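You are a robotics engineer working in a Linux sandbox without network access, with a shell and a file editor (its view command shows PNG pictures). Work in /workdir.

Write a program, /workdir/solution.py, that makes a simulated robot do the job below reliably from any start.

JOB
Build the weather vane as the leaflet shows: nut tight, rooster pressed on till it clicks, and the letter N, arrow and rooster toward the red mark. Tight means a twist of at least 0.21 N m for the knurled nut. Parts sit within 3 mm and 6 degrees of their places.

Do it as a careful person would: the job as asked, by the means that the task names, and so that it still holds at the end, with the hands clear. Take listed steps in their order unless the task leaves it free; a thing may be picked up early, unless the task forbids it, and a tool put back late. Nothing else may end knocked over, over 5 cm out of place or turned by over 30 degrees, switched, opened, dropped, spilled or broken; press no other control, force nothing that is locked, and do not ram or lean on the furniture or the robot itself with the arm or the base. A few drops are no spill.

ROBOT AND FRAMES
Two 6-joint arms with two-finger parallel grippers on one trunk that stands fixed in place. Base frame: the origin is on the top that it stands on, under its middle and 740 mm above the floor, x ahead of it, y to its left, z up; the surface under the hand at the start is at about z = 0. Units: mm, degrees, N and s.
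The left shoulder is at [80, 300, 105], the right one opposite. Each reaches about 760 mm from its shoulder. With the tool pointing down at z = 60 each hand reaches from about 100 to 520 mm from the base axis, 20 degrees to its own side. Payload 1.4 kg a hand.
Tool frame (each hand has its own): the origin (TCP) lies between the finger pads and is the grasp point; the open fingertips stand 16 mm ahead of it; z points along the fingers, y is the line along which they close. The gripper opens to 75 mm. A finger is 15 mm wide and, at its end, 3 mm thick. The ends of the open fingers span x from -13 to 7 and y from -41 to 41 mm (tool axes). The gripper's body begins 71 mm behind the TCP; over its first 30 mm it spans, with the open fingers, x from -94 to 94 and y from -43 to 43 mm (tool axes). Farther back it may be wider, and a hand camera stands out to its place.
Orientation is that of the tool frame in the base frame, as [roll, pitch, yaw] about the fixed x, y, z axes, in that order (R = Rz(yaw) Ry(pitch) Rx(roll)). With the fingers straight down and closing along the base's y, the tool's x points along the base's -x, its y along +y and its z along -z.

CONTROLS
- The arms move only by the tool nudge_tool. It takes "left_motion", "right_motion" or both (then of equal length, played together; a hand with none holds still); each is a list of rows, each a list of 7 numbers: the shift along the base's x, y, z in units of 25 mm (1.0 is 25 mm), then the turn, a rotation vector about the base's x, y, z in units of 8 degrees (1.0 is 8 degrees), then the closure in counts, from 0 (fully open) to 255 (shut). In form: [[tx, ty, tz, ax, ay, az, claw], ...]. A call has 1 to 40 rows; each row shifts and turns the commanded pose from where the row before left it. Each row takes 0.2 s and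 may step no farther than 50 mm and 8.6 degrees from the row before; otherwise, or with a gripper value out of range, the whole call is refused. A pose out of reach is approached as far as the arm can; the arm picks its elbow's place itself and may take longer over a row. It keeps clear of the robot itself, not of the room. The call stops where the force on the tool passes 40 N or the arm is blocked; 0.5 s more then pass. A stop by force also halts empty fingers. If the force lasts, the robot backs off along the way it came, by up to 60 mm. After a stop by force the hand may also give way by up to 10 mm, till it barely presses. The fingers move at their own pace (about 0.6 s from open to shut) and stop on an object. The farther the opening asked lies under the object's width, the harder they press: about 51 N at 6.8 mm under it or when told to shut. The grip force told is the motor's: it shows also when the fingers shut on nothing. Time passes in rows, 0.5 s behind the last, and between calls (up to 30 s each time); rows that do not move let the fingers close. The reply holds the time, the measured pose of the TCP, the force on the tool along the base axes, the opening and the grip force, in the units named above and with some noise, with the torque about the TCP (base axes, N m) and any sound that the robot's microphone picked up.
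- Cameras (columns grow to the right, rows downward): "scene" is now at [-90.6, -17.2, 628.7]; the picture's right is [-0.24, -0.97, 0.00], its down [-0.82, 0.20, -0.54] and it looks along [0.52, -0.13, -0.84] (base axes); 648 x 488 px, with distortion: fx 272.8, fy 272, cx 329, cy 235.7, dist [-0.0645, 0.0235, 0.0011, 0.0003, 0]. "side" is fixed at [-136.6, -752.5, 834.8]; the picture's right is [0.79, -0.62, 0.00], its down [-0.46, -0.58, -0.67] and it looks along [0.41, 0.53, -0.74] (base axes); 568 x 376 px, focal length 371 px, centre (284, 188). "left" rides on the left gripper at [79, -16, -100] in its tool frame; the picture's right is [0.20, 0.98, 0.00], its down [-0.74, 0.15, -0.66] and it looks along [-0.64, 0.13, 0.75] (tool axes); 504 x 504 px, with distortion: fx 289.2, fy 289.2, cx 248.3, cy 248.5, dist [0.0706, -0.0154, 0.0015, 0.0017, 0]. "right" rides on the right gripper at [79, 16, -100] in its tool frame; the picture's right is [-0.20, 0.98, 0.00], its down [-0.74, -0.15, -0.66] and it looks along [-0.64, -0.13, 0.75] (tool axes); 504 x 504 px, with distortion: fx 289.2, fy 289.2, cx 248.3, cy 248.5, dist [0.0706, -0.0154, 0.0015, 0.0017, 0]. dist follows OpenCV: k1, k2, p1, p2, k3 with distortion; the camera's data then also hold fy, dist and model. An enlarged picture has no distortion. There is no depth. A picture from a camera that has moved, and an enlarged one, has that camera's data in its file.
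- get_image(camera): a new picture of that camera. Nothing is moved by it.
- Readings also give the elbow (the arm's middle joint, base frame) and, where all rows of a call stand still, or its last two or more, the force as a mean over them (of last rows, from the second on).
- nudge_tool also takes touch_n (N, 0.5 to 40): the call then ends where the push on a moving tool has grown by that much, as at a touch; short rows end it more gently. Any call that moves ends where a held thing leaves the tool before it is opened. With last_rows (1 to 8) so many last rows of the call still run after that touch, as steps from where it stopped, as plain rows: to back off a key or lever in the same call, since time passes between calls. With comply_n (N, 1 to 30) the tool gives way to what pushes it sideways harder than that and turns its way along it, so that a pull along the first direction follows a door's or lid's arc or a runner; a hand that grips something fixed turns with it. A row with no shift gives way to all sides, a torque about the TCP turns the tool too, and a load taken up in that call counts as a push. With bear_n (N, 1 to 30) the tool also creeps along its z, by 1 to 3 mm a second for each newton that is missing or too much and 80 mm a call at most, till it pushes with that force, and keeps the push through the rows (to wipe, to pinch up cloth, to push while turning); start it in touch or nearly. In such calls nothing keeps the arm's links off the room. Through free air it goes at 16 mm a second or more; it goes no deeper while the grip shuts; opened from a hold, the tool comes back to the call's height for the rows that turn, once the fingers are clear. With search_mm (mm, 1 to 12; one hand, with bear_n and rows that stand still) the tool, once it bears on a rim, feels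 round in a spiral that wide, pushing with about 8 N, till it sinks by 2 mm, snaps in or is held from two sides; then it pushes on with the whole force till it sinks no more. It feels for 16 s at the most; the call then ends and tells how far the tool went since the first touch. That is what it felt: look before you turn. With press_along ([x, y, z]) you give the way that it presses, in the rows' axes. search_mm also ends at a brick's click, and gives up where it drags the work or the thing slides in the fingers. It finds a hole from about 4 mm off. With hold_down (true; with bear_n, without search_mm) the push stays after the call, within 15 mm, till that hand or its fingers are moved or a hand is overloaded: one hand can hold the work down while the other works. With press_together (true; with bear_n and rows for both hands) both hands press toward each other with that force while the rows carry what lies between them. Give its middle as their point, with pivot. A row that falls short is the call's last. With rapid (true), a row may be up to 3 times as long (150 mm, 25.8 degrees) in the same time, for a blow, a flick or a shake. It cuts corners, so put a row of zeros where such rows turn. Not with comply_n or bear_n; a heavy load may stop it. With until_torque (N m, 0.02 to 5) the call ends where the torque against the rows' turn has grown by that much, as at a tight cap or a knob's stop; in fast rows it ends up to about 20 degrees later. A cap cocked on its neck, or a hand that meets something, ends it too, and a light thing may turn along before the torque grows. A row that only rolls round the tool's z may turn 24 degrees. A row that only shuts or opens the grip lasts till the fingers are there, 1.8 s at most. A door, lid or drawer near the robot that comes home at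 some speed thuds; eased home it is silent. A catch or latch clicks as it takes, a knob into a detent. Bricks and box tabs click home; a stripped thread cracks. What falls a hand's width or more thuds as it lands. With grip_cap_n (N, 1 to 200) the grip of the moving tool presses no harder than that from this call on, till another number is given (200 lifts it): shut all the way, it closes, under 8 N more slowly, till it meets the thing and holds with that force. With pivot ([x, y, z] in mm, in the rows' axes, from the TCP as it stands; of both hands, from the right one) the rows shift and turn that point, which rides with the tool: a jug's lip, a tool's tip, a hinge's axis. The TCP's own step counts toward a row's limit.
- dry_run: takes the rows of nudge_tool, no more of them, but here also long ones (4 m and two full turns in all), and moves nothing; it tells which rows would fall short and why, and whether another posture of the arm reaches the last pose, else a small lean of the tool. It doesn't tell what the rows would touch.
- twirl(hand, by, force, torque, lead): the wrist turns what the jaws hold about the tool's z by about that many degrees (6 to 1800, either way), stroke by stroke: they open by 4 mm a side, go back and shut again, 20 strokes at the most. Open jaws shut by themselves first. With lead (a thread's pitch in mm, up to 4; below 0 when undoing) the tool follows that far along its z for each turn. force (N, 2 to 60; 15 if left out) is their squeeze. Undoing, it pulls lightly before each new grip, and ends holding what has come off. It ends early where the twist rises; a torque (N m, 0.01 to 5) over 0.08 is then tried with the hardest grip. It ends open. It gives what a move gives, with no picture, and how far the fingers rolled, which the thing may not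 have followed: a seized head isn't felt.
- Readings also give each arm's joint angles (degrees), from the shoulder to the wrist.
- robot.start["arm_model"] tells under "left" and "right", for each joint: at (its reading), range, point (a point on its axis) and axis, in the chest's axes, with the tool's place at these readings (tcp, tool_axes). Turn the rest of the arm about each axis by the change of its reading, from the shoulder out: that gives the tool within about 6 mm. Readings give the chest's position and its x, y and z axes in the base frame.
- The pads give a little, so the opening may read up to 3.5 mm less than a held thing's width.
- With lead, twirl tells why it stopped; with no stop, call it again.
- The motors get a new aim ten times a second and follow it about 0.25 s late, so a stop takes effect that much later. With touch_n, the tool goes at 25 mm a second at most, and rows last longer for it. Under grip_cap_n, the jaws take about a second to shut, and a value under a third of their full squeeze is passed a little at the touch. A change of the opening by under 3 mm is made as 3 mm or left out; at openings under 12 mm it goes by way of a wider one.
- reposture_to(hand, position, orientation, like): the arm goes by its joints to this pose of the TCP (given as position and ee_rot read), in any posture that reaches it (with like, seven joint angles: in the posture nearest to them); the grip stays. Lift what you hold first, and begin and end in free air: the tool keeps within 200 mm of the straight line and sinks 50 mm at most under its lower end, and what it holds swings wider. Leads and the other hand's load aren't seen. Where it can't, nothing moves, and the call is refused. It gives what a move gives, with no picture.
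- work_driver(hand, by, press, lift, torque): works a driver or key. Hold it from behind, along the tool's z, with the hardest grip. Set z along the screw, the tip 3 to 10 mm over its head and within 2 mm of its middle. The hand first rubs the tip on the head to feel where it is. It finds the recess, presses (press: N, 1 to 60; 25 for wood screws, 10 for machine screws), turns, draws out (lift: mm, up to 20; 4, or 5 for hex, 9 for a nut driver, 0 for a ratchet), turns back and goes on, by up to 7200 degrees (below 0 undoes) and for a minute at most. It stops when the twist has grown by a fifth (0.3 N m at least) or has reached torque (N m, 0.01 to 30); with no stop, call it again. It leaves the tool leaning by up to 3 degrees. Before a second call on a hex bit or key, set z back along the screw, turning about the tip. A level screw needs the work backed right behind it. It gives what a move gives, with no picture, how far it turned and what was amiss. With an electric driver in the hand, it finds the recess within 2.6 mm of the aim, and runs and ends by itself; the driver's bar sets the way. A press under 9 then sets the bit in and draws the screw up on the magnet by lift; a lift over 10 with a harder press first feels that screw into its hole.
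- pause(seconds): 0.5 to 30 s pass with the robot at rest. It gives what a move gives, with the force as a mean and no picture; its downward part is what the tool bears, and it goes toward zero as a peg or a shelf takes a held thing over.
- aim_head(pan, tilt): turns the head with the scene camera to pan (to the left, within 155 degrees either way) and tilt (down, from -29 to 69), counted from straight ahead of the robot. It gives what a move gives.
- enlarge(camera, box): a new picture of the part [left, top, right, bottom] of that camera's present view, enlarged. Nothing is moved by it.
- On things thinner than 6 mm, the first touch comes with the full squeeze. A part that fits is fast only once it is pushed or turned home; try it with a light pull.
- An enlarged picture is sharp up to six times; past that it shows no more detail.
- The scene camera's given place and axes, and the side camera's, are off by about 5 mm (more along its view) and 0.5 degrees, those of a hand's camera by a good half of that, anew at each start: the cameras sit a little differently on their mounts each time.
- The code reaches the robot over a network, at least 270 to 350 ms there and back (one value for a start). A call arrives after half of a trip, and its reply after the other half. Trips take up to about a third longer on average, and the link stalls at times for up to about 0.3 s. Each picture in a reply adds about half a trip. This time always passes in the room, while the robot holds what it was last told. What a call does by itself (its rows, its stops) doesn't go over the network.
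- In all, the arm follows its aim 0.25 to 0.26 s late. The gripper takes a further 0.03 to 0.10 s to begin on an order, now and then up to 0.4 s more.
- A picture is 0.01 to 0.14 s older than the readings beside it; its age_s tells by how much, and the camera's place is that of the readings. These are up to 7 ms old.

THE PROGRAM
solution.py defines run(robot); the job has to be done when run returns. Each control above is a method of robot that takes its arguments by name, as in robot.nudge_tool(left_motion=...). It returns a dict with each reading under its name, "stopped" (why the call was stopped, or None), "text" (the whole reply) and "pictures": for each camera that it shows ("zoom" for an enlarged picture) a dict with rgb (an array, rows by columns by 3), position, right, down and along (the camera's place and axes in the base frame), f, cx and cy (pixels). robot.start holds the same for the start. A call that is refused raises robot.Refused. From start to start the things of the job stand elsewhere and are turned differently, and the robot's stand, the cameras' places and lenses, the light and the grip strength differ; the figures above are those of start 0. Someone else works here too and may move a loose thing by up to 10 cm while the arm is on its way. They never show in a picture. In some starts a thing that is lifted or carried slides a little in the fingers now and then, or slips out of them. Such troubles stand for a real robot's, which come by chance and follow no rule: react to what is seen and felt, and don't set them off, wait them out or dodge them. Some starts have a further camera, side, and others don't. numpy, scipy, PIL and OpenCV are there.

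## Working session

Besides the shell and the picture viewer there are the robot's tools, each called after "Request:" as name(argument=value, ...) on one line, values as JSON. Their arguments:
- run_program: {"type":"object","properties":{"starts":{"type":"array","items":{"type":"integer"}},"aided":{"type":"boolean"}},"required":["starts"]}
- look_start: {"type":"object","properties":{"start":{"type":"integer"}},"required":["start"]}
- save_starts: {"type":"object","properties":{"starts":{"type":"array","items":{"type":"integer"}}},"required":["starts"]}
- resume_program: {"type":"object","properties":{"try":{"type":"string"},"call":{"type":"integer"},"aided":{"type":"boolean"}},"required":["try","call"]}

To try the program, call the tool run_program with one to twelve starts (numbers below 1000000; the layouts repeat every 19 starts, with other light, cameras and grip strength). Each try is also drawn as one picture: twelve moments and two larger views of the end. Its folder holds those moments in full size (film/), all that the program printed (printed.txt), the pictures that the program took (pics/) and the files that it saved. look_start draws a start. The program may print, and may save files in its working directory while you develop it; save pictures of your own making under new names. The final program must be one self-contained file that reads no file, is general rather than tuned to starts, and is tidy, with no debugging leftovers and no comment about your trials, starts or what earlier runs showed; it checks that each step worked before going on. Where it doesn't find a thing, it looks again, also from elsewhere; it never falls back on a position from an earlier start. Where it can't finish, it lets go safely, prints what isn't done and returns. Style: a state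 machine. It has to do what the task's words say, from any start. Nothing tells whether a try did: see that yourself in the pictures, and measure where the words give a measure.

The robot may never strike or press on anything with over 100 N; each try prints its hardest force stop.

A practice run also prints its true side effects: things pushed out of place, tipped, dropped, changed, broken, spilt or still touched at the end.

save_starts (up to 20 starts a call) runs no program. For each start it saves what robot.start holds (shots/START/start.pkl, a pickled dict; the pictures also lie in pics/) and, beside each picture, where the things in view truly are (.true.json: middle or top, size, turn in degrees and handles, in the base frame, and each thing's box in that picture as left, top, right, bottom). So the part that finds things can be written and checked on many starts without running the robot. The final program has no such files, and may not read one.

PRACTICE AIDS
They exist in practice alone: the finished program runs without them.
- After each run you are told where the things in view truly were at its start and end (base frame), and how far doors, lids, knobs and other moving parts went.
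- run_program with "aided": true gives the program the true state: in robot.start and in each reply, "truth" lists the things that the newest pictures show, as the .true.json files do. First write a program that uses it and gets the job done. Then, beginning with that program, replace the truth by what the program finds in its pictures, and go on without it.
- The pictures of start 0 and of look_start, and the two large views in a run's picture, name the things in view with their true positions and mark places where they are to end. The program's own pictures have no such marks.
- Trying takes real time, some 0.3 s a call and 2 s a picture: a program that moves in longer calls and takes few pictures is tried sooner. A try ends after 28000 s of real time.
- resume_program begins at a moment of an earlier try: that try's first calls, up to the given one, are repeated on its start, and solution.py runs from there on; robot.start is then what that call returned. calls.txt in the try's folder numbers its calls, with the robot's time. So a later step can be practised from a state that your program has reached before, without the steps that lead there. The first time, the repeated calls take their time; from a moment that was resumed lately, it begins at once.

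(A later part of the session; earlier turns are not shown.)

```bash
cd /workdir && cat src/s00_head.py src/s10_geom.py src/s20_shape.py src/s25_parts.py
```

```text
"""Builds the weather vane of the leaflet with two arms."""
import functools
import itertools

import cv2
import numpy as np
from scipy.spatial.transform import Rotation

DEG = np.pi / 180
UP = np.array([0.0, 0.0, 1.0])
HANDS = ("right", "left")


class Trouble(Exception):
    """A step did not work out."""


# ---------------------------------------------------------------- poses

def _turn(angle, i, j):
    """Rotation matrices that turn axis i toward axis j; angle (degrees) may be an array."""
    angle = np.asarray(angle, float) * DEG
    m = np.zeros(angle.shape + (3, 3))
    m[..., 3 - i - j, 3 - i - j] = 1
    m[..., i, i] = m[..., j, j] = np.cos(angle)
    m[..., j, i] = np.sin(angle)
    m[..., i, j] = -m[..., j, i]
    return m


def rx(angle):
    return _turn(angle, 1, 2)


def ry(angle):
    return _turn(angle, 2, 0)


def rz(angle):
    return _turn(angle, 0, 1)


def pose(rot=np.eye(3), at=(0, 0, 0)):
    m = np.eye(4)
    m[:3, :3], m[:3, 3] = rot, at
    return m


def spin(angle):
    return pose(rz(angle))


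def shift(x=0.0, y=0.0, z=0.0):
    return pose(at=(x, y, z))


def inverse(m):
    return pose(m[:3, :3].T, -m[:3, :3].T @ m[:3, 3])


def carry(m, points):
    return np.asarray(points, float) @ m[:3, :3].T + m[:3, 3]


def to_rotvec(rot):
    return Rotation.from_matrix(rot).as_rotvec() / DEG


def from_rotvec(vector):
    return cv2.Rodrigues(np.asarray(vector, float) * DEG)[0]


def twist(six):
    """The pose made of a shift (mm) and a rotation vector (degrees)."""
    return pose(from_rotvec(six[3:]), six[:3])


def moved(m, six):
    """Pose m shifted along, and turned on the spot about, the outer frame's axes."""
    return pose(from_rotvec(six[3:]) @ m[:3, :3], m[:3, 3] + six[:3])


def difference(a, b):
    """The six numbers for which moved(b, six) is a."""
    return np.r_[a[:3, 3] - b[:3, 3], to_rotvec(a[:3, :3] @ b[:3, :3].T)]


def norm(v):
    return np.linalg.norm(v, axis=-1)


def unit(v):
    v = np.asarray(v, float)
    return v / np.maximum(norm(v), 1e-9)[..., None]


def dot(a, b):
    return (a * b).sum(-1)


def wrap(angle, period=360):
    return (angle + period / 2) % period - period / 2


def heading(m):
    return np.arctan2(m[1, 0], m[0, 0]) / DEG


def lean(m):
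    return np.arccos(np.clip(m[2, 2], -1, 1)) / DEG


# ---------------------------------------------------------------- arm kinematics

FINGERS_DOWN = np.diag([-1.0, 1.0, -1.0])
SIDE = {"right": 1, "left": -1}
SHOULDER = {hand: np.array([60.0, -300.0 * side, 105.0]) for hand, side in SIDE.items()}
UPPER_ARM = np.array([0.0, 0.0, 264.0])
FOREARM = np.array([-60.0, 0.0, 245.0])
WRIST = np.array([0.0, 0.0, -73.9])
HAND = np.array([44.0, 0.0, 166.3])
LIMITS = {hand: np.array([sorted((-148 * side, 173 * side)), (-88, 118), (2, 175), (-88, 88), (-88, 88), (-118, 118)], float)
          for hand, side in SIDE.items()}


def tool_pose(at, yaw=0.0, tilt=0.0):
    """Fingers down, closing level; a positive tilt swings the fingertips toward yaw and lowers the camera."""
    return pose(rz(yaw) @ ry(-tilt) @ FINGERS_DOWN, at)


def links(hand, q):
    """Origin and axes of upper arm, forearm, wrist and tool; q may hold many sets of joint angles."""
    q = np.asarray(q, float)
    base = rz(q[..., 0])
    upper = base @ ry(q[..., 1])
    fore = upper @ ry(q[..., 2])
    wrist = fore @ ry(q[..., 3] - 180)
    tool = wrist @ rx(q[..., 4]) @ rz(q[..., 5]) @ FINGERS_DOWN
    shoulder = SHOULDER[hand] + 20 * base[..., 0]
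    elbow = shoulder + upper @ UPPER_ARM
    joint = elbow + fore @ FOREARM
    return (shoulder, upper), (elbow, fore), (joint, wrist), (joint + wrist @ WRIST + tool @ HAND, tool)


def forward(hand, q):
    at, rot = links(hand, q)[3]
    return pose(rot, at)


def backward(hand, m):
    """Joint angles that put the tool at pose m (or at many poses); where the arm is too short it is fully stretched."""
    joint = m[..., :3, 3] - m[..., :3, :3] @ HAND - SHOULDER[hand]
    swing = np.arctan2(joint[..., 1], joint[..., 0]) / DEG
    rot = rz(-swing) @ m[..., :3, :3] @ FINGERS_DOWN
    pitch = np.arctan2(rot[..., 0, 2], rot[..., 2, 2]) / DEG
    wrist = ry(pitch) @ WRIST
    out, up = norm(joint[..., :2]) - 20 - wrist[..., 0], joint[..., 2] - wrist[..., 2]
    a, b = norm(UPPER_ARM), norm(FOREARM)
    bend = np.arccos(np.clip((out * out + up * up - a * a - b * b) / (2 * a * b), -1, 1))
    shoulder = (np.arctan2(out, up) - np.arctan2(b * np.sin(bend), a + b * np.cos(bend))) / DEG
    elbow = (bend - np.arctan2(FOREARM[0], FOREARM[2])) / DEG
    return np.stack([swing, shoulder, elbow, pitch + 180 - shoulder - elbow, np.arcsin(np.clip(-rot[..., 1, 2], -1, 1)) / DEG,
                     np.arctan2(rot[..., 1, 0], rot[..., 1, 1]) / DEG], -1)


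def joint_room(hand, q):
    """Degrees left to the nearest joint limit; the elbow also keeps away from full stretch."""
    return np.minimum(np.minimum(q - LIMITS[hand][:, 0], LIMITS[hand][:, 1] - q).min(-1), q[..., 2] - 28)


# ---------------------------------------------------------------- shapes

BLACK, COPPER, BRASS, STEEL, WOOD, RED, GREEN, TABLE = range(8)
UPRIGHT = pose(rx(90))  # an outline drawn in x and y stands up in x and z


def rectangle(length, width, x=0.0, y=0.0):
    return np.array([(-1, -1), (1, -1), (1, 1), (-1, 1)]) * (length / 2, width / 2) + (x, y)


def triangulate(outline):
    """Ear clipping of an anticlockwise outline, as index triples."""
    def area(a, b, c):
        return (b[0] - a[0]) * (c[1] - a[1]) - (b[1] - a[1]) * (c[0] - a[0])

    left, found = list(range(len(outline))), []
    while len(left) > 2:
        for k in range(len(left)):
            ear = left[k - 2], left[k - 1], left[k]
            a, b, c = outline[list(ear)]
            if area(a, b, c) > 0 and not any(min(area(a, b, p), area(b, c, p), area(c, a, p)) > 0
                                             for p in outline[[i for i in left if i not in ear]]):
                break
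        found.append(ear)
        left.remove(ear[1])
    return found


class Solid:
    """An obstacle: a box, or (with two sizes) a cylinder, about the origin of a frame."""

    def __init__(self, frame, *size):
        self.frame, self.half = frame, np.array(size, float) / 2

    def at(self, frame):
        return Solid(frame @ self.frame, *(2 * self.half))

    def distance(self, points):
        local = (points - self.frame[:3, 3]) @ self.frame[:3, :3]
        if len(self.half) == 2:
            local = np.stack([norm(local[..., :2]), local[..., 2]], -1)
        beyond = np.abs(local) - self.half
        return norm(np.maximum(beyond, 0)) + np.minimum(beyond.max(-1), 0)


def block(length, width, low, high, x=0.0, y=0.0):
    return Solid(shift(x, y, (low + high) / 2), length, width, high - low)


def post(diameter, low, high, x=0.0, y=0.0):
    return Solid(shift(x, y, (low + high) / 2), diameter, high - low)


class Shape:
    """A thing's edges, to be matched in pictures, its faces, which hide edges, and solids that enclose it."""

    def __init__(self, step=1.5, round=False):
        self.step, self.round = step, round
        self.sharp = np.zeros((0, 13))   # point, tangent, both faces' normals, colour
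        self.smooth = np.zeros((0, 10))  # point on an axis, axis, radius, normal (radial, axial), colour
        self.faces = np.zeros((0, 3, 3))
        self.sphere = None
        self.solids = []

    def _sharp(self, frame, colour, points, *directions):
        rot = frame[:3, :3].T
        columns = [carry(frame, points)] + [np.broadcast_to(d, points.shape) @ rot for d in directions]
        self.sharp = np.vstack([self.sharp, np.c_[np.hstack(columns), np.full(len(points), colour)]])

    def _fractions(self, length):
        count = max(1, int(round(length / self.step)))
        return ((np.arange(count) + 0.5) / count)[:, None]

    def edge(self, a, b, one, other, colour, frame=np.eye(4)):
        a, b = np.asarray(a, float), np.asarray(b, float)
        self._sharp(frame, colour, a + (b - a) * self._fractions(norm(b - a)), unit(b - a), one, other)
        return self

    def mark(self, outline, z, colour, frame=np.eye(4)):
        """An outline on a face: paint, or the rim of a hole."""
        for a, b in zip(outline, np.roll(outline, -1, 0)):
            self.edge((*a, z), (*b, z), UP, UP, colour, frame)
        return self

    def loft(self, sections, colour, frame=np.eye(4)):
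        """A body through level sections, each an (outline, z), listed from below; the outlines run anticlockwise."""
        rings = np.array([np.c_[outline, np.full(len(outline), z)] for outline, z in sections], float)
        ahead = np.roll(rings, -1, 1)
        walls = unit(np.cross(ahead[1:] - rings[:-1], rings[1:] - ahead[:-1]))
        ends = np.tile(UP, (1, rings.shape[1], 1))
        normals = np.concatenate([-ends, walls, ends])
        for k, n in np.ndindex(rings.shape[:2]):
            if normals[k, n] @ normals[k + 1, n] < 0.85:
                self.edge(rings[k, n], ahead[k, n], normals[k, n], normals[k + 1, n], colour, frame)
            if k and normals[k, n] @ normals[k, n - 1] < 0.85:
                self.edge(rings[k - 1, n], rings[k, n], normals[k, n], normals[k, n - 1], colour, frame)
        low, high = rings.min((0, 1)), rings.max((0, 1))
        self.solids.append(Solid(frame @ shift(*(low + high) / 2), *(high - low)))
        ears = np.array(triangulate(rings[0, :, :2]))
        faces = [np.stack(corners, 2).reshape(-1, 3, 3) for corners in
                 ((rings[:-1], ahead[:-1], ahead[1:]), (rings[:-1], ahead[1:], rings[1:]))]
        self.faces = np.vstack([self.faces, carry(frame, np.vstack(faces + [rings[-1][ears], rings[0][ears[:, ::-1]]]))])
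        return self

    def prism(self, outline, low, high, colour, frame=np.eye(4)):
        outline = np.asarray(outline, float)
        if cv2.contourArea(outline.astype(np.float32), True) < 0:
            outline = outline[::-1]
        return self.loft([(outline, low), (outline, high)], colour, frame)

    def box(self, length, width, low, high, colour, x=0.0, y=0.0, frame=np.eye(4)):
        return self.prism(rectangle(length, width, x, y), low, high, colour, frame)

    def ring(self, radius, z, colour, frame=np.eye(4), one=(0, 1), other=(0, 1)):
        """A circular edge between two faces with the given (radial, axial) normals."""
        out = rz(360 * self._fractions(2 * np.pi * radius)[:, 0])[..., 0]
        self._sharp(frame, colour, out * radius + z * UP, np.cross(UP, out),
                    out * one[0] + UP * one[1], out * other[0] + UP * other[1])
        return self

    def lathe(self, profile, colour, frame=np.eye(4), hides=True):
        """A turned body; profile lists (radius, z) from below."""
        profile = np.array([(0, profile[0][1]), *profile, (0, profile[-1][1])], float)
        normals = unit(np.diff(profile, axis=0)[:, ::-1] * (1, -1))
        for k in range(1, len(profile) - 1):
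            if normals[k - 1] @ normals[k] < 0.85 and profile[k, 0] > 1:
                self.ring(*profile[k], colour, frame, normals[k - 1], normals[k])
        for a, b, normal in zip(profile, profile[1:], normals):
            if normal[0] > 0.05:
                r, z = (a + (b - a) * self._fractions(norm(b - a))).T
                rest = np.tile([*normal, colour], (len(r), 1))
                rows = np.c_[carry(frame, z[:, None] * UP), np.tile(frame[:3, 2], (len(r), 1)), r, rest]
                self.smooth = np.vstack([self.smooth, rows])
        return self._turned_faces(profile, frame) if hides else self

    def _turned_faces(self, profile, frame):
        self.solids.append(post(2 * profile[:, 0].max(), profile[0, 1], profile[-1, 1]).at(frame))
        spokes = rz(np.linspace(0, 360, 13))[..., 0]
        grid = spokes * profile[:, None, :1] + UP * profile[:, None, 1:]
        a, b, c, d = grid[:-1, :-1], grid[:-1, 1:], grid[1:, 1:], grid[1:, :-1]
        faces = np.vstack([np.stack(corners, 2).reshape(-1, 3, 3) for corners in ((a, b, c), (a, c, d))])
        self.faces = np.vstack([self.faces, carry(frame, faces)])
        return self

    def ball(self, radius, height, colour):
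        """A sphere with flat top and bottom."""
        self.sphere = radius, height / 2, colour
        angles = np.linspace(-1, 1, 6) * np.arcsin(height / 2 / radius)
        normals = np.c_[np.cos(angles), np.sin(angles)]
        profile = normals * radius + (0, height / 2)
        self.ring(*profile[0], colour, one=normals[0], other=(0, -1)).ring(*profile[-1], colour, one=normals[-1])
        return self._turned_faces(np.vstack([(0, 0), profile, (0, height)]), np.eye(4))

    def add(self, other, frame):
        self._sharp(frame, other.sharp[:, 12], *(other.sharp[:, k:k + 3] for k in (0, 3, 6, 9)))
        smooth = np.c_[carry(frame, other.smooth[:, :3]), other.smooth[:, 3:6] @ frame[:3, :3].T, other.smooth[:, 6:]]
        self.smooth = np.vstack([self.smooth, smooth])
        self.faces = np.vstack([self.faces, carry(frame, other.faces)])
        self.solids += [solid.at(frame) for solid in other.solids]
        return self

    def hull(self, spacing=6):
        """Sparse points that span the shape."""
        points = self.sharp[:, :3]
        if self.sphere:
            points = np.vstack([points, self.faces.reshape(-1, 3)])
        points = np.vstack([points, self.smooth[:, :3]])
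        return points[np.unique(np.round(points / spacing), axis=0, return_index=True)[1]]

    def outline_from(self, eye):
        """Edge points that face the eye, the normals of their planes of sight, colours, and which lie on the outline."""
        point, tangent, one, other = (self.sharp[:, k:k + 3] for k in (0, 3, 6, 9))
        sight = unit(eye - point)
        facing = np.c_[dot(one, sight), dot(other, sight)]
        keep = facing.max(1) > 0.02
        normal = unit(np.cross(tangent, sight))
        normal *= np.where(dot(normal, one + other) < 0, -1, 1)[:, None]
        found = [(point[keep], normal[keep], self.sharp[keep, 12], facing.min(1)[keep] <= 0.02)]
        centre, axis = self.smooth[:, :3], self.smooth[:, 3:6]
        radius, radial, axial, colour = self.smooth[:, 6:].T
        height = dot(eye - centre, axis)
        across = eye - centre - height[:, None] * axis
        cosine = (radial * radius - axial * height) / (radial * norm(across) + 1e-9)
        keep = np.abs(cosine) < 1
        for sign in (1, -1):
            sine = sign * np.sqrt(np.maximum(1 - cosine ** 2, 0))
            out = unit(across) * cosine[:, None] + np.cross(axis, unit(across)) * sine[:, None]
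            found.append(((centre + out * radius[:, None])[keep], (out * radial[:, None] + axis * axial[:, None])[keep],
                          colour[keep], np.ones(keep.sum(), bool)))
        if self.sphere:
            radius, middle, colour = self.sphere
            sight, cosine = unit(eye - middle * UP), min(radius / norm(eye - middle * UP), 1)
            circle = rz(360 * self._fractions(2 * np.pi * radius)[:, 0])[..., 0][:, :2] @ np.linalg.svd(sight[None])[2][1:]
            normal = sight * cosine + circle * np.sqrt(1 - cosine ** 2)
            normal = normal[np.abs(normal[:, 2]) * radius < middle]
            found.append((normal * radius + middle * UP, normal, np.full(len(normal), colour), np.ones(len(normal), bool)))
        return [np.concatenate(column) for column in zip(*found)]


def hidden(points, faces, slack=0.8):
    """Which points lie behind a face; both are given in a camera's frame."""
    if not len(points) or not len(faces):
        return np.zeros(len(points), bool)
    spots = points[:, :2] / points[:, 2:]
    beside = ((faces[..., :2] < spots.min(0) * faces[..., 2:]).all(1) | (faces[..., :2] > spots.max(0) * faces[..., 2:]).all(1))
    faces = faces[~beside.any(1) & (faces[..., 2].min(1) < points[:, 2].max())]
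    normals = np.cross(faces[:, 1] - faces[:, 0], faces[:, 2] - faces[:, 0])
    offsets = dot(normals, faces[:, 0])
    faces, normals, offsets = (a[offsets < -1e-6] for a in (faces, normals, offsets))
    inside = points @ normals.T * (1 - slack / norm(points))[:, None] < offsets
    for k in range(3):
        inside &= points @ np.cross(faces[:, k - 1], faces[:, k]).T <= 0
    return inside.any(1)


# ---------------------------------------------------------------- the kit, the room and the hand

def outline(text):
    return np.array(text.split(), float).reshape(-1, 2)


LETTER_OUTLINES = {
    "S": outline("""-14.5 13.7 -14.5 10.3 -7 4.7 8.4 4.5 15.2 11.8 11.8 22.7 -5.8 29.1 -7 32.9 -3.1 36.5 4.1 36.5 10.5 32.4
        13.6 33.6 14.2 36.9 6.6 42.4 -6 42.5 -13.6 35.4 -10.3 24.1 6.7 18.2 8.4 13.7 4.8 10 -4.1 10.1 -11.1 15.1"""),
    "N": outline("-15 5.7 -12 4.3 -9 5.7 -9 30.3 9.6 5.5 12 4.3 15 5.7 15 40.9 12 42.3 9 40.9 9 16.3 -9.6 41.1 -12 42.3 -15 40.9"),
    "W": outline("""-11.8 4.7 -6.2 4.7 0 21.7 6.2 4.7 11.8 4.7 20.2 40.6 17.5 42.6 14.2 41.9 8.4 17.4 2.8 32.4 -2.8 32.4
        -8.4 17.4 -14.2 41.9 -17.5 42.6 -20.2 40.6"""),
    "E": outline("""-13.2 7.6 -11.7 6.1 13.4 6.1 14.8 9.1 13.4 12.1 -7.2 12.1 -7.2 21.6 9.2 21.6 10.5 24.6 9.2 27.6 -7.2 27.6
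        -7.2 37.1 13.4 37.1 14.8 40.1 13.4 43.1 -11.7 43.1 -13.2 41.6""")}
ROOSTER_OUTLINE = outline("""-5.5 23.2 10.1 23 25.2 32.9 31.3 47.7 30.6 50.7 33.3 68.8 33.6 79.2 42.6 80.8 33 86 29.5 90.2
    21.1 89.2 10.3 56.5 -10 54.2 -19.9 77.9 -33.9 94.2 -49.4 91.6 -59.4 78 -57.4 74.2 -53.3 73.6 -44.9 84.3 -37.8 85.6
    -33.5 80.1 -35.6 77.7 -40.4 80.5 -42.9 80.5 -55.1 68.8 -58.6 54.9 -55.5 52 -51.1 52.7 -46.8 66.2 -41.8 71 -36.2 67.3
    -36.2 64.3 -39.7 65.3 -41.9 64.3 -50.3 52.7 -50.4 39.6 -46.6 37.9 -42.7 39.6 -42.6 50.1 -38.7 55.5 -33.5 54.1
    -23.6 40.9 -19.9 32.4""")
ROOSTER_COMB = outline("18.9 86.7 15.6 96.5 22 91.6 23.6 100.1 27.9 90.8 33.7 97.5 32.7 86.3")
ROOSTER_LEG = outline("-5.5 23.2 -7 15.8 -5.1 4.5 -1.2 4.5 -3 16.1 -1.4 23.2")
RED_MARK = outline("41 20.2 41 -20.2 81.8 0")
SHEET = pose(rx(62))
SLOTS = {"mast": shift(80, 45, 43), "rooster": shift(-50, 45, 26), "S": shift(-90, -45, 26), "N": shift(-30, -45, 26),
         "W": shift(30, -45, 26), "E": shift(90, -45, 26)}


def square(side):
    return rectangle(side, side)


def tenon(shape, length, width, depth, chamfer, colour):
    return shape.loft([(rectangle(length - 2 * chamfer, width - 2 * chamfer), -depth),
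                       (rectangle(length, width), chamfer - depth), (rectangle(length, width), 0)], colour)


def base_shape():
    shape = Shape(2).box(169.4, 129.5, 0, 14, WOOD).box(69.6, 69.6, 14, 19, BLACK).box(25.6, 25.6, 19, 55.5, BLACK)
    for x, y in square(2):
        shape.lathe([(4.2, 14), (4.2, 15.4)], STEEL, shift(72.5 * x, 52.3 * y), False)
        shape.lathe([(4.5, 19), (4.5, 20.2)], STEEL, shift(26.2 * x, 26.2 * y), False)
    return shape.mark(square(15.6), 55.5, BLACK).mark(RED_MARK, 14, RED)


def holder_shape():
    shape = Shape(3).box(249.4, 149.6, 0, 10, WOOD)
    for name, slot in SLOTS.items():
        length, width = {"mast": (31, 31), "rooster": (34, 24)}.get(name, (30.5, 23.5))
        shape.box(length, width, 10, slot[2, 3] - 1, WOOD, *slot[:2, 3])
    return shape


def mast_shape():
    shape = tenon(Shape(1.5), 11.6, 11.6, 32.2, 2, STEEL).lathe([(14, 0), (14, 5.2)], STEEL)
    shape.loft([(square(11.5), 5.2), (square(11.5), 126), (square(8.2), 128.3)], STEEL)
    return shape.lathe([(3.75, 128.3), (3.75, 146.6)], STEEL).lathe([(3.05, 146.6), (3.05, 173.7), (1.45, 176)], STEEL)


def cross_shape():
    shape = Shape(1.5).box(24.8, 24.8, 0, 24, BLACK).mark(square(13.3), 24, BLACK)
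    for turn in (pose(rz(angle)) for angle in range(0, 360, 90)):
        shape.box(64, 7.7, 0.3, 7.6, BLACK, 44.4, frame=turn).box(17.6, 13.6, 0, 18, BLACK, 85.2, frame=turn)
        shape.mark(rectangle(14.8, 10.8, 85.2), 18, BLACK, turn)
    return shape


def letter_shape(name):
    shape = tenon(Shape(1), 10, 6, 13, 1.2, BRASS).box(29.8, 6.6, 0, 4.9, BRASS)
    return shape.prism(LETTER_OUTLINES[name], -2.95, 2.95, BRASS, UPRIGHT)


def arrow_shape():
    shape = Shape(1.5).lathe([(10.85, 0), (10.85, 31.8)], BLACK).box(21.8, 13.6, 31.8, 46, BLACK)
    shape.mark(rectangle(16.5, 8.3), 46, BLACK).box(81, 6.2, 21.1, 27.5, BLACK, 51.4).box(54, 6.2, 21.1, 27.5, BLACK, -37.9)
    shape.prism(outline("92 7.8 135.5 24.3 92 40.8"), -2, 2, BLACK, UPRIGHT)
    tail = outline("-64.8 27.5 -77.8 43 -122 43 -106 24.3 -122 5.6 -77.8 5.6 -64.8 21.1")
    return shape.prism(tail, -2, 2, BLACK, UPRIGHT)


def rooster_shape():
    shape = tenon(Shape(1.5), 14, 6, 12, 1.2, COPPER).box(25.8, 7.8, 0, 4.6, COPPER)
    shape.prism(ROOSTER_OUTLINE, -3, 3, COPPER, UPRIGHT).prism(ROOSTER_COMB, -2.5, 2.5, RED, UPRIGHT)
    for x in (0, 10):
        shape.prism(ROOSTER_LEG + (x, 0), -2.4, 2.4, COPPER, UPRIGHT)
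    return shape


def finger_shape(gap):
    """The blades of both fingers, in the tool frame."""
    shape = Shape(1.5)
    for side in (1, -1):
        sections = []
        for z, near, far, back, thick in ((-46, 10.9, -47.5, 4, 26), (-20.2, 8.1, -31.7, 10, 5.7), (15, 4.7, -6.4, 5.9, 2.5)):
            corners = np.array([(far, 0), (near, 0), (back, thick), (far + 1, thick)]) + (0, gap / 2)
            sections.append(((corners * (1, side))[::side], z))
        shape.loft(sections, BLACK)
    shape.sharp = shape.sharp[shape.sharp[:, 2] > -35]
    return shape


def hand_faces(hand, gap):
    """A slightly generous hull of the hand and its camera, which hides things from other cameras."""
    shape = Shape(100).box(108, 92, -105, -66, BLACK, -42).box(72, 72, -215, -105, BLACK, -44)
    shape.box(34, 34, -118, -84, BLACK, 79, 16 * SIDE[hand]).box(80, 22, -140, -112, BLACK, 28, 8 * SIDE[hand])
    for side in (1, -1):
        shape.loft([(rectangle(108, 28, -42, side * (gap / 2 + 13)), -66), (rectangle(62, 27, -19, side * (gap / 2 + 13)), -45),
                    (rectangle(43, 7, -12, side * (gap / 2 + 3)), -19), (rectangle(15, 4, -1, side * (gap / 2 + 1.6)), 16)], BLACK)
    return shape.faces


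ARM_FACES = (Shape(100).box(95, 95, -60, 310, BLACK).faces, Shape(100).box(95, 85, -45, 280, BLACK, -48).faces,
             Shape(100).box(125, 75, -110, 20, BLACK, 30).faces)
SHAPES = {
    "base": base_shape(), "holder": holder_shape(), "mast": mast_shape(), "cross": cross_shape(),
    "sleeve": Shape(1, True).lathe([(14, 0), (14, 25)], BLACK).ring(9.3, 25, BLACK),
    "large ball": Shape(1, True).ball(28, 50.2, COPPER).ring(9.25, 50.2, COPPER),
    "small ball": Shape(1, True).ball(20, 31.8, COPPER).ring(9.15, 31.8, COPPER),
    "nut": Shape(1, True).lathe([(15.35, 0), (15.35, 14)], BRASS).ring(4.2, 14, BRASS),
    "arrow": arrow_shape(), "rooster": rooster_shape(), **{name: letter_shape(name) for name in LETTER_OUTLINES},
    "can": Shape(50).box(250, 160, 0, 205, GREEN, 20).box(270, 40, 0, 305, GREEN, 20).box(220, 50, 20, 305, GREEN, -205),
    "leaflet": Shape(50).box(430, 305, -20, 5, WOOD, 0, 148, SHEET),
    "stand": Shape(2).box(70, 60, 0, 10, WOOD).lathe([(3, 10), (3, 32)], STEEL)}
```

```bash
cd /workdir && cat src/s30_vision.py src/s32_detect.py
```

```text
# ---------------------------------------------------------------- matching shapes to pictures

class View:
    """One picture, free of distortion, with the camera's pose as the robot gives it."""

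    def __init__(self, picture):
        self.given = pose(np.array([picture[axis] for axis in ("right", "down", "along")]).T, picture["position"])
        left, _, right = np.linalg.svd(self.given[:3, :3])
        self.given[:3, :3] = left @ right
        self.focal = np.array([picture["f"], picture.get("fy", picture["f"])])
        self.centre = np.array([picture["cx"], picture["cy"]]) - 0.5
        self.rgb = np.ascontiguousarray(picture["rgb"])
        self.size = np.array(self.rgb.shape[1::-1])
        self.valid = np.ones(self.rgb.shape[:2], np.uint8)
        if "dist" in picture:
            matrix = np.r_[np.c_[np.diag(self.focal), self.centre], [(0, 0, 1)]]
            maps = cv2.initUndistortRectifyMap(matrix, np.array(picture["dist"], float), None, matrix,
                                               tuple(self.size), cv2.CV_32FC1)
            self.rgb = cv2.remap(self.rgb, *maps, cv2.INTER_CUBIC, borderMode=cv2.BORDER_REPLICATE)
            self.valid = cv2.erode(cv2.remap(self.valid, *maps, cv2.INTER_NEAREST), np.ones((7, 7), np.uint8))
        self._slopes = {}

    def slopes(self, blur):
        """Gradients along columns and rows of the three colours, on a scale that favours dark tones."""
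        if blur not in self._slopes:
            tone = cv2.GaussianBlur(np.log(self.rgb.astype(np.float32) + 40), (0, 0), blur)
            self._slopes[blur] = [cv2.Sobel(tone, -1, *axis, ksize=3, scale=blur / 8) for axis in ((1, 0), (0, 1))]
        return self._slopes[blur]

    def responses(self, stride):
        """For twelve directions, how much each pixel (of every stride) looks like an edge across that direction."""
        if ("responses", stride) not in self._slopes:
            gx, gy = (slope[::stride, ::stride] for slope in self.slopes(1.0 if stride == 1 else 0.75 * stride))
            xx, xy, yy = dot(gx, gx), dot(gx, gy), dot(gy, gy)
            maps = []
            for c, s in rz(np.arange(12) * 15)[:, :2, 0].astype(np.float32):
                across = np.maximum(c * c * xx + 2 * c * s * xy + s * s * yy, 0)
                response = np.maximum(np.sqrt(across) - 1.5 * np.sqrt(np.maximum(xx + yy - across, 0)), 0)
                maps.append(response / (response + 0.06))
            self._slopes["responses", stride] = maps
        return self._slopes["responses", stride]

    def project(self, points):
        """Pixels of points given in the camera's frame."""
        return points[..., :2] / points[..., 2:] * self.focal + self.centre

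    def ray(self, pixels):
        return np.concatenate([(pixels - self.centre) / self.focal, np.ones(np.shape(pixels)[:-1] + (1,))], -1)

    def shows(self, pixels, border=3):
        inside = ((pixels > border) & (pixels < self.size - 1 - border)).all(-1)
        x, y = np.moveaxis(np.where(inside[..., None], pixels, 0).astype(int), -1, 0)
        return inside & (self.valid[y, x] > 0)


def sample(image, pixels):
    pixels = pixels.astype(np.float32)
    return cv2.remap(image, pixels[..., 0], pixels[..., 1], cv2.INTER_LINEAR)


class Edges:
    """The edges of one shape that a view should show; poses and faces are given in the camera's frame."""

    def __init__(self, view, shape, where, faces, most=500):
        self.view = view
        points, normals, colours, outer = shape.outline_from(inverse(where)[:3, 3])
        seen = carry(where, points)
        keep = np.flatnonzero(seen[:, 2] > 20)
        keep = keep[view.shows(view.project(seen[keep]))]
        if len(keep) > 2 * most:
            keep = np.random.default_rng(0).choice(keep, 2 * most, replace=False)
        keep = keep[~hidden(seen[keep], carry(where, shape.faces))][:most if len(keep) == 2 * most else None]
        count = len(keep)
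        keep = keep[~hidden(seen[keep], faces)]
        self.unhidden = len(keep) / max(count, 1)
        self.points, self.colours, self.outer = points[keep], colours[keep], outer[keep]
        self.pixels = view.project(seen[keep])
        self.normals = unit((normals[keep] @ where[:3, :3].T)[:, :2] / view.focal)
        self.scale = view.focal[0] / np.median(seen[keep, 2]) if len(keep) else 1.0  # pixels to the mm
        self.dark = self.outer & (self.colours == BLACK)

    def search(self, reach):
        """Finds, along each edge point's normal, where the picture has edges of that direction."""
        blur = 1.0 if reach < 9 else 1.5
        steps = np.arange(-np.ceil(reach) - 1, np.ceil(reach) + 2)
        line = self.pixels[:, None] + self.normals[:, None] * steps[:, None]
        tangent = self.normals[:, None, ::-1] * (1, -1)
        gx, gy = (sum(sample(slope, line + k * tangent) for k in (-1.5, 0, 1.5)) / 3 for slope in self.view.slopes(blur))
        nx, ny = self.normals.T[:, :, None, None]
        rise = gx * nx + gy * ny
        across, along = norm(rise), norm(gx * ny - gy * nx)
        before, here, after = across[:, :-2], across[:, 1:-1], across[:, 2:]
        peak = (here >= before) & (here > after) & (here > 2 * along[:, 1:-1])
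        self.strength = peak * here ** 3 / (here ** 3 + 0.022 ** 3) * (0.5 + here / (here + 0.15))
        self.strength[self.dark[:, None] & (rise[:, 1:-1].sum(-1) < 0)] *= 0.3
        self.offsets = steps[1:-1] + peak * 0.5 * (after - before) / np.maximum(2 * here - before - after, 1e-9)

    def pull(self, where, spread):
        """For the shape at this pose: each point's miss in pixels, its weight, and its slopes for a small motion."""
        seen = carry(where, self.points)
        at = dot(self.view.project(seen) - self.pixels, self.normals)
        misses = self.offsets - at[:, None]
        votes = self.strength * np.exp(-0.5 * (misses / spread) ** 2)
        total = votes.sum(1)
        lateral = self.normals * self.view.focal / seen[:, 2:]
        slope = np.c_[lateral, -dot(lateral, seen[:, :2]) / seen[:, 2]]
        return (dot(votes, misses) / (total + 1e-12), total / (total + 0.3),
                np.c_[slope, np.cross(seen - where[:3, 3], slope) * DEG])

    def support(self, where):
        """The share of edge points that have an edge of the picture right at them; inner edges count for less."""
        at = dot(self.view.project(carry(where, self.points)) - self.pixels, self.normals)
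        close = np.abs(self.offsets - at[:, None]) < max(1.2, 0.4 * self.scale)
        return float(np.average((self.strength * close).max(1) > 0.25, weights=np.where(self.outer, 1, 0.3)))


def best_shift(view, edges, reach):
    """The shift in pixels, up to reach, that lays the edges best on those of the picture, and its score."""
    if len(edges.pixels) < 10:
        return np.zeros(2), 0.0
    stride = int(np.clip(reach / 15, 1, 4))
    span = int(reach / stride) + 1
    bins = np.round(np.arctan2(edges.normals[:, 1], edges.normals[:, 0]) / DEG / 15).astype(int) % 12
    score = np.zeros((2 * span + 1, 2 * span + 1), np.float32)
    for k in np.unique(bins):
        response = np.pad(view.responses(stride)[k], span + 1)
        for x, y in np.round(edges.pixels[bins == k] / stride).astype(int) + 1:
            score += response[y:y + 2 * span + 1, x:x + 2 * span + 1]
    off = np.linspace(-1, 1, 2 * span + 1) ** 2
    score *= 1 - 0.1 * (off[:, None] + off)
    y, x = np.unravel_index(score.argmax(), score.shape)
    return (np.array([x, y]) - span) * float(stride), float(score.max()) / (len(edges.pixels) + 10)


def model_noise(where):
    """Covariance of the errors that remain when a shape fits a picture, for its pose in the camera's frame."""
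    noise = np.diag(np.square([0.12, 0.12, 0.12, 0.15, 0.15, 0.15]))
    noise[:3, :3] += np.outer(where[:3, 3], where[:3, 3]) * 0.004 ** 2
    return noise


class Match:
    """A shape laid on a picture's edges, given its expected pose in the camera's frame and that pose's covariance.

    The result is the pose, the share of edges found, and what the picture tells (information and pull) about it.
    """

    def __init__(self, view, shape, expected, covariance, faces, worth=25):
        self.view, self.shape, self.expected, self.covariance, self.faces = view, shape, expected, covariance, faces
        self.worth, self.prior = worth, np.linalg.inv(covariance)
        self.pose, self.found, self.count = expected, 0.0, 0
        self.information, self.pull = np.zeros((6, 6)), np.zeros(6)
        edges = Edges(view, shape, expected, faces)
        self.unhidden = edges.unhidden
        if len(edges.points) < 10:
            return
        results = [self.refine(*start) for start in self.starts(edges)]
        _, self.pose, self.found, self.count, self.information, self.pull = max(results, key=lambda result: result[0])

    def distance(self, covariance):
        """By how many standard deviations what was seen differs from the expected pose, were this its covariance."""
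        drive = self.pull + self.information @ difference(self.pose, self.expected)
        step = np.linalg.solve(self.information + np.linalg.inv(covariance), drive)
        free = np.linalg.solve(self.information + self.prior, drive)
        return float(np.sqrt(max(drive @ (free - step) + free @ self.prior @ free, 0)))

    def starts(self, edges):
        """Poses to begin from, each with the search distance that it needs."""
        arms = carry(self.expected, edges.points) - self.expected[:3, 3]
        middle = arms.mean(0)
        sight = unit(middle + self.expected[:3, 3])
        across = np.linalg.svd(sight[None])[2][1:]
        motion = np.c_[across, np.cross(middle, across) * DEG]
        spread = motion @ self.covariance @ motion.T
        gain = self.covariance @ motion.T @ np.linalg.inv(spread + 0.1 * np.eye(2))
        rest = self.covariance - gain @ motion @ self.covariance
        depth = np.sqrt(sight @ rest[:3, :3] @ sight)
        size = np.percentile(norm(arms - middle), 90)
        values, axes = np.linalg.eigh(rest[3:, 3:])
        sway = 0 if self.shape.round and abs(axes[:, 2] @ self.expected[:3, 2]) > 0.9 else np.sqrt(values[2]) * DEG * size
        reach = 3 * np.sqrt(np.linalg.eigvalsh(spread)[1])
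        zoom = depth * size / norm(self.expected[:3, 3])
        if max(reach, 3 * sway) < 2.5:
            return [(self.expected, 2.5)]
        count = int(min(2.5 * sway / max(2, size / 25), 12))
        trials = []
        for share in np.linspace(-2.5, 2.5, 2 * count + 1) if count else [0]:
            guess = moved(self.expected, rest[:, 3:] @ axes[:, 2] / np.sqrt(values[2]) * share)
            pixels, score = best_shift(self.view, Edges(self.view, self.shape, guess, self.faces, 200),
                                       min(max(reach, 2) * edges.scale, 200))
            pixel = self.view.project(middle + self.expected[:3, 3])
            step = (self.view.ray(pixel + pixels) - self.view.ray(pixel)) * (middle + self.expected[:3, 3])[2]
            trials.append((score * (1 - 0.01 * share ** 2), moved(guess, gain @ across @ step)))
        trials.sort(key=lambda trial: -trial[0])
        return [(where, float(np.clip(2 + 2 * zoom + min(sway, 1.5), 2.5, 8))) for _, where in trials[:2]]

    def refine(self, where, reach):
        found, total, drive = 0.0, np.zeros((6, 6)), np.zeros(6)
        for reach in (reach, (reach + 1) / 2, 1.2):
            edges = Edges(self.view, self.shape, where, self.faces)
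            if len(edges.points) < 10:
                return -1.0, where, 0.0, 0, total, drive
            pixels = float(np.clip(reach * edges.scale, 3, 40))
            edges.search(pixels)
            for share in (0.6, 0.45, 0.45, 0.3, 0.3, 0.2, 0.2):
                miss, weight, slope = edges.pull(where, max(pixels * share, 0.8))
                weight = weight * min(1, self.worth / (weight.sum() + 1e-9)) / np.hypot(0.4, 0.12 * edges.scale) ** 2
                total, drive = slope.T @ (slope * weight[:, None]), slope.T @ (weight * miss)
                # Blur and glare make a thing look stouter or slimmer all round, which says nothing about its distance.
                link, stout = slope.T @ (weight * edges.outer), weight @ edges.outer + np.hypot(0.4, 0.1 * edges.scale) ** -2
                total, drive = total - np.outer(link, link) / stout, drive - link * ((weight * miss) @ edges.outer) / stout
                step = np.linalg.solve(total + self.prior, drive + self.prior @ difference(self.expected, where))
                where, drive = moved(where, step), drive - total @ step
            found = edges.support(where)
        off = difference(where, self.expected)
        return found - 0.003 * off @ self.prior @ off, where, found, len(edges.points), total, drive


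# ---------------------------------------------------------------- searching a picture by colours

def probes(colour, weight, points, frame=np.eye(4)):
    """Points of a thing that should show a colour or, with a negative weight, should not."""
    points = carry(frame, np.reshape(points, (-1, 3)))
    return np.c_[points, np.full(len(points), colour), np.full(len(points), weight / len(points))]


def circle(radius, z, count=8, start=0):
    return rz(start + np.arange(count) * 360 / count)[..., 0] * radius + z * UP


def grid(xs, ys, zs):
    return np.array(list(itertools.product(*map(np.atleast_1d, (xs, ys, zs)))), float)


class Pattern:
    """How a thing on the table is known by its colours: one point that must match, the turns to try, more points."""

    def __init__(self, colour, point, turns, spacing, *more):
        self.colour, self.point, self.turns, self.spacing, self.probes = colour, np.array(point), turns, spacing, np.vstack(more)


def round_pattern(colour, radius, z, clear):
    return Pattern(colour, (0, 0, z), [0], 2, probes(colour, 2, circle(0.65 * radius, z)),
                   probes(colour, -1, circle(clear, z, 12)), probes(TABLE, 0.7, circle(clear + 5, z, 12)))


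PATTERNS = {
    "base": Pattern(BLACK, (0, 0, 35), range(0, 360, 5), 4, probes(BLACK, 1, circle(27, 19)),
                    probes(RED, 1, [(47, 12, 14), (47, -12, 14), (68, 0, 14)]),
                    probes(WOOD, 2, grid((-76, -55, -25, 0, 25, 55, 76), (-58, 58), 14)),
                    probes(WOOD, -1, np.vstack([grid((-70, 0, 70), (-80, 80), 7), grid((-98, 98), (-50, 0, 50), 7)]))),
    "holder": Pattern(WOOD, (0, 0, 10), range(0, 360, 4), 6, probes(WOOD, 2, grid((-115, -60, 0, 60, 115), (-68, 0, 68), 10)),
                      probes(BRASS, 2, grid((-90, -30, 30, 90), -45, (36, 55))),
                      probes(COPPER, 1, [(-60, 45, 68), (-45, 45, 62), (-28, 45, 85), (-75, 45, 88)]),
                      probes(WOOD, -2, np.vstack([grid((-140, 140), (-50, 0, 50), 5), grid((-90, -30, 30, 90), -90, 5)]))),
    "can": Pattern(GREEN, (0, 0, 100), range(0, 360, 10), 15, probes(GREEN, 2, grid((-85, 0, 85), 0, (10, 70, 140))),
                   probes(GREEN, 1, grid((-40, 0, 40), (-60, 60), 10)), probes(TABLE, 2, grid((-110, -60, 0, 60, 110), -105, 0)),
                   probes(GREEN, 1, [(-150, 0, 85), (-190, 0, 120), (-230, 0, 165), (20, 0, 285), (130, 0, 150)]),
                   probes(GREEN, -1, [(150, 0, 10), (-150, 0, 10), (-110, 0, 240)])),
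    "leaflet": Pattern(WOOD, carry(SHEET, (-150, 212, 0)), range(-180, 0, 2), 5,
                       probes(WOOD, 3, [(-182, 218, 0), (-140, 215, 0), (82, 225, 0), (111, 258, 0), (31, 172, 0), (2, 141, 0),
                                        (102, 58, 0), (142, 58, 0), (102, 32, 0), (142, 32, 0), (-39, 20, 0)], SHEET),
                       probes(WOOD, -3, np.vstack([grid((-100, 30, 70, 180), 45, 0), grid((-195, -110, -40, 45, 125), 240, 0)]), SHEET)),
    "stand": Pattern(WOOD, (0, 0, 10), range(0, 180, 15), 4, probes(WOOD, 2, grid((-27, 0, 27), (-22, 22), 10)),
                     probes(WOOD, -2, circle(56, 5)), probes(COPPER, -1, circle(15, 10)), probes(TABLE, 1, circle(60, 0))),
    "cross": Pattern(BLACK, (0, 0, 12), range(0, 90, 3), 3, probes(BLACK, 2, circle(85, 9, 4)),
                     probes(BLACK, 1, [circle(r, 4, 4) for r in (30, 50, 65)]),
                     probes(BLACK, -2, [circle(r, 4, 4, 45) for r in (45, 85)])),
    "arrow": Pattern(BLACK, (0, 0, 24), range(0, 360, 3), 3, probes(BLACK, 2, grid((-95, -75, -45, 40, 65, 98, 110), 0, 24)),
                     probes(BLACK, 1, grid((-108, -85, 0), 0, (11, 38))), probes(BLACK, -0.5, grid((75, 125), 0, (8, 41))),
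                     probes(BLACK, -2, grid((-100, -45, 45, 70, 125), (-30, 30), 24))),
    "large ball": round_pattern(COPPER, 30, 25, 42), "small ball": round_pattern(COPPER, 20, 16, 27),
    "sleeve": round_pattern(BLACK, 14, 12, 30), "nut": round_pattern(BRASS, 15, 7, 26)}


def colour_maps(view, eye, faces):
    """For each colour, how much each pixel speaks for (1) or against (-1) it; faces that hide the table give 0."""
    def above(value, limit, soft):
        return np.clip((value - limit) / soft, -1, 1)

    known = view.valid.copy()
    corners = carry(inverse(eye), faces)
    for triangle in view.project(corners[corners[..., 2].min(1) > 10]):
        cv2.fillConvexPoly(known, np.clip(triangle, -9999, 9999).astype(np.int32), 0)
    spots = carry(inverse(eye), grid(np.arange(50, 600, 10), np.arange(-600, 500, 10), 0))
    spots = view.project(spots[spots[:, 2] > 20])
    x, y = spots[view.shows(spots)].astype(int).T
    table = view.rgb[y, x][known[y, x] > 0]
    table = table if len(table) > 50 else view.rgb.reshape(-1, 3)
    bright = table[table.sum(1, dtype=int) >= np.percentile(table.sum(1, dtype=int), 30)]
    if (bright.max(1) < 250).mean() > 0.05:
        bright = bright[bright.max(1) < 250]
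    tone = np.log((cv2.GaussianBlur(view.rgb.astype(np.float32), (0, 0), 0.6) + 8) / (np.median(bright, 0) + 8))
    light, red, yellow = tone.mean(-1), tone[..., 0] - tone[..., 1], tone[..., 1] - tone[..., 2]
    maps = np.zeros((TABLE + 1,) + known.shape, np.float32)
    maps[BLACK] = np.minimum(above(-light, 0.6, 0.25), above(-np.abs(red), -0.2, 0.08))
    maps[COPPER] = np.minimum(above(red, 0.23, 0.08), above(yellow, 0.15, 0.1))
    maps[BRASS] = np.minimum(above(yellow - np.maximum(red, 0), 0.2, 0.08), above(red, -0.2, 0.05))
    maps[WOOD] = np.minimum(above(red + yellow, 0.18, 0.1), above(red, 0.03, 0.05))
    maps[RED] = above(red - yellow, 0.28, 0.1)
    maps[GREEN] = np.minimum(above(-red, 0.25, 0.1), above(-light, 0.2, 0.2))
    maps[TABLE] = np.minimum(above(light, -0.5, 0.2), above(-np.hypot(red, yellow), -0.2, 0.06))
    return maps * known


def candidates(view, eye, maps, pattern, count=3):
    """The best places for a pattern on the table, as (score, pose); a full match scores 1."""
    def read(points, colours):
        seen = carry(inverse(eye), points)
        pixels = view.project(seen)
        inside = view.shows(pixels, 1) & (seen[..., 2] > 20)
        x, y = np.moveaxis(np.where(inside[..., None], pixels + 0.5, 0).astype(int), -1, 0)
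        return maps[colours, y, x] * inside

    xs, ys = np.meshgrid(np.arange(-100, 950, pattern.spacing), np.arange(-950, 950, pattern.spacing))
    spots = np.c_[xs.ravel(), ys.ravel(), np.full(xs.size, pattern.point[2])]
    spots = spots[read(spots, pattern.colour) > 0.1]
    if not len(spots):
        return []
    weights = pattern.probes[:, 4] / np.abs(pattern.probes[:, 4]).sum()
    scores = np.array([read(spots[:, None] + (pattern.probes[:, :3] - pattern.point) @ rz(turn).T,
                            pattern.probes[:, 3].astype(int)) @ weights for turn in pattern.turns])
    found = []
    while len(found) < count and scores.max() > 0.25:
        best = np.argwhere(scores > scores.max() - 1e-3)
        turn, spot = best[len(best) // 2]
        rot = rz(pattern.turns[turn])
        found.append((float(scores[turn, spot]), pose(rot, spots[spot] - rot @ pattern.point)))
        scores[:, norm(spots - spots[spot]) < 35] = 0
    return found
```

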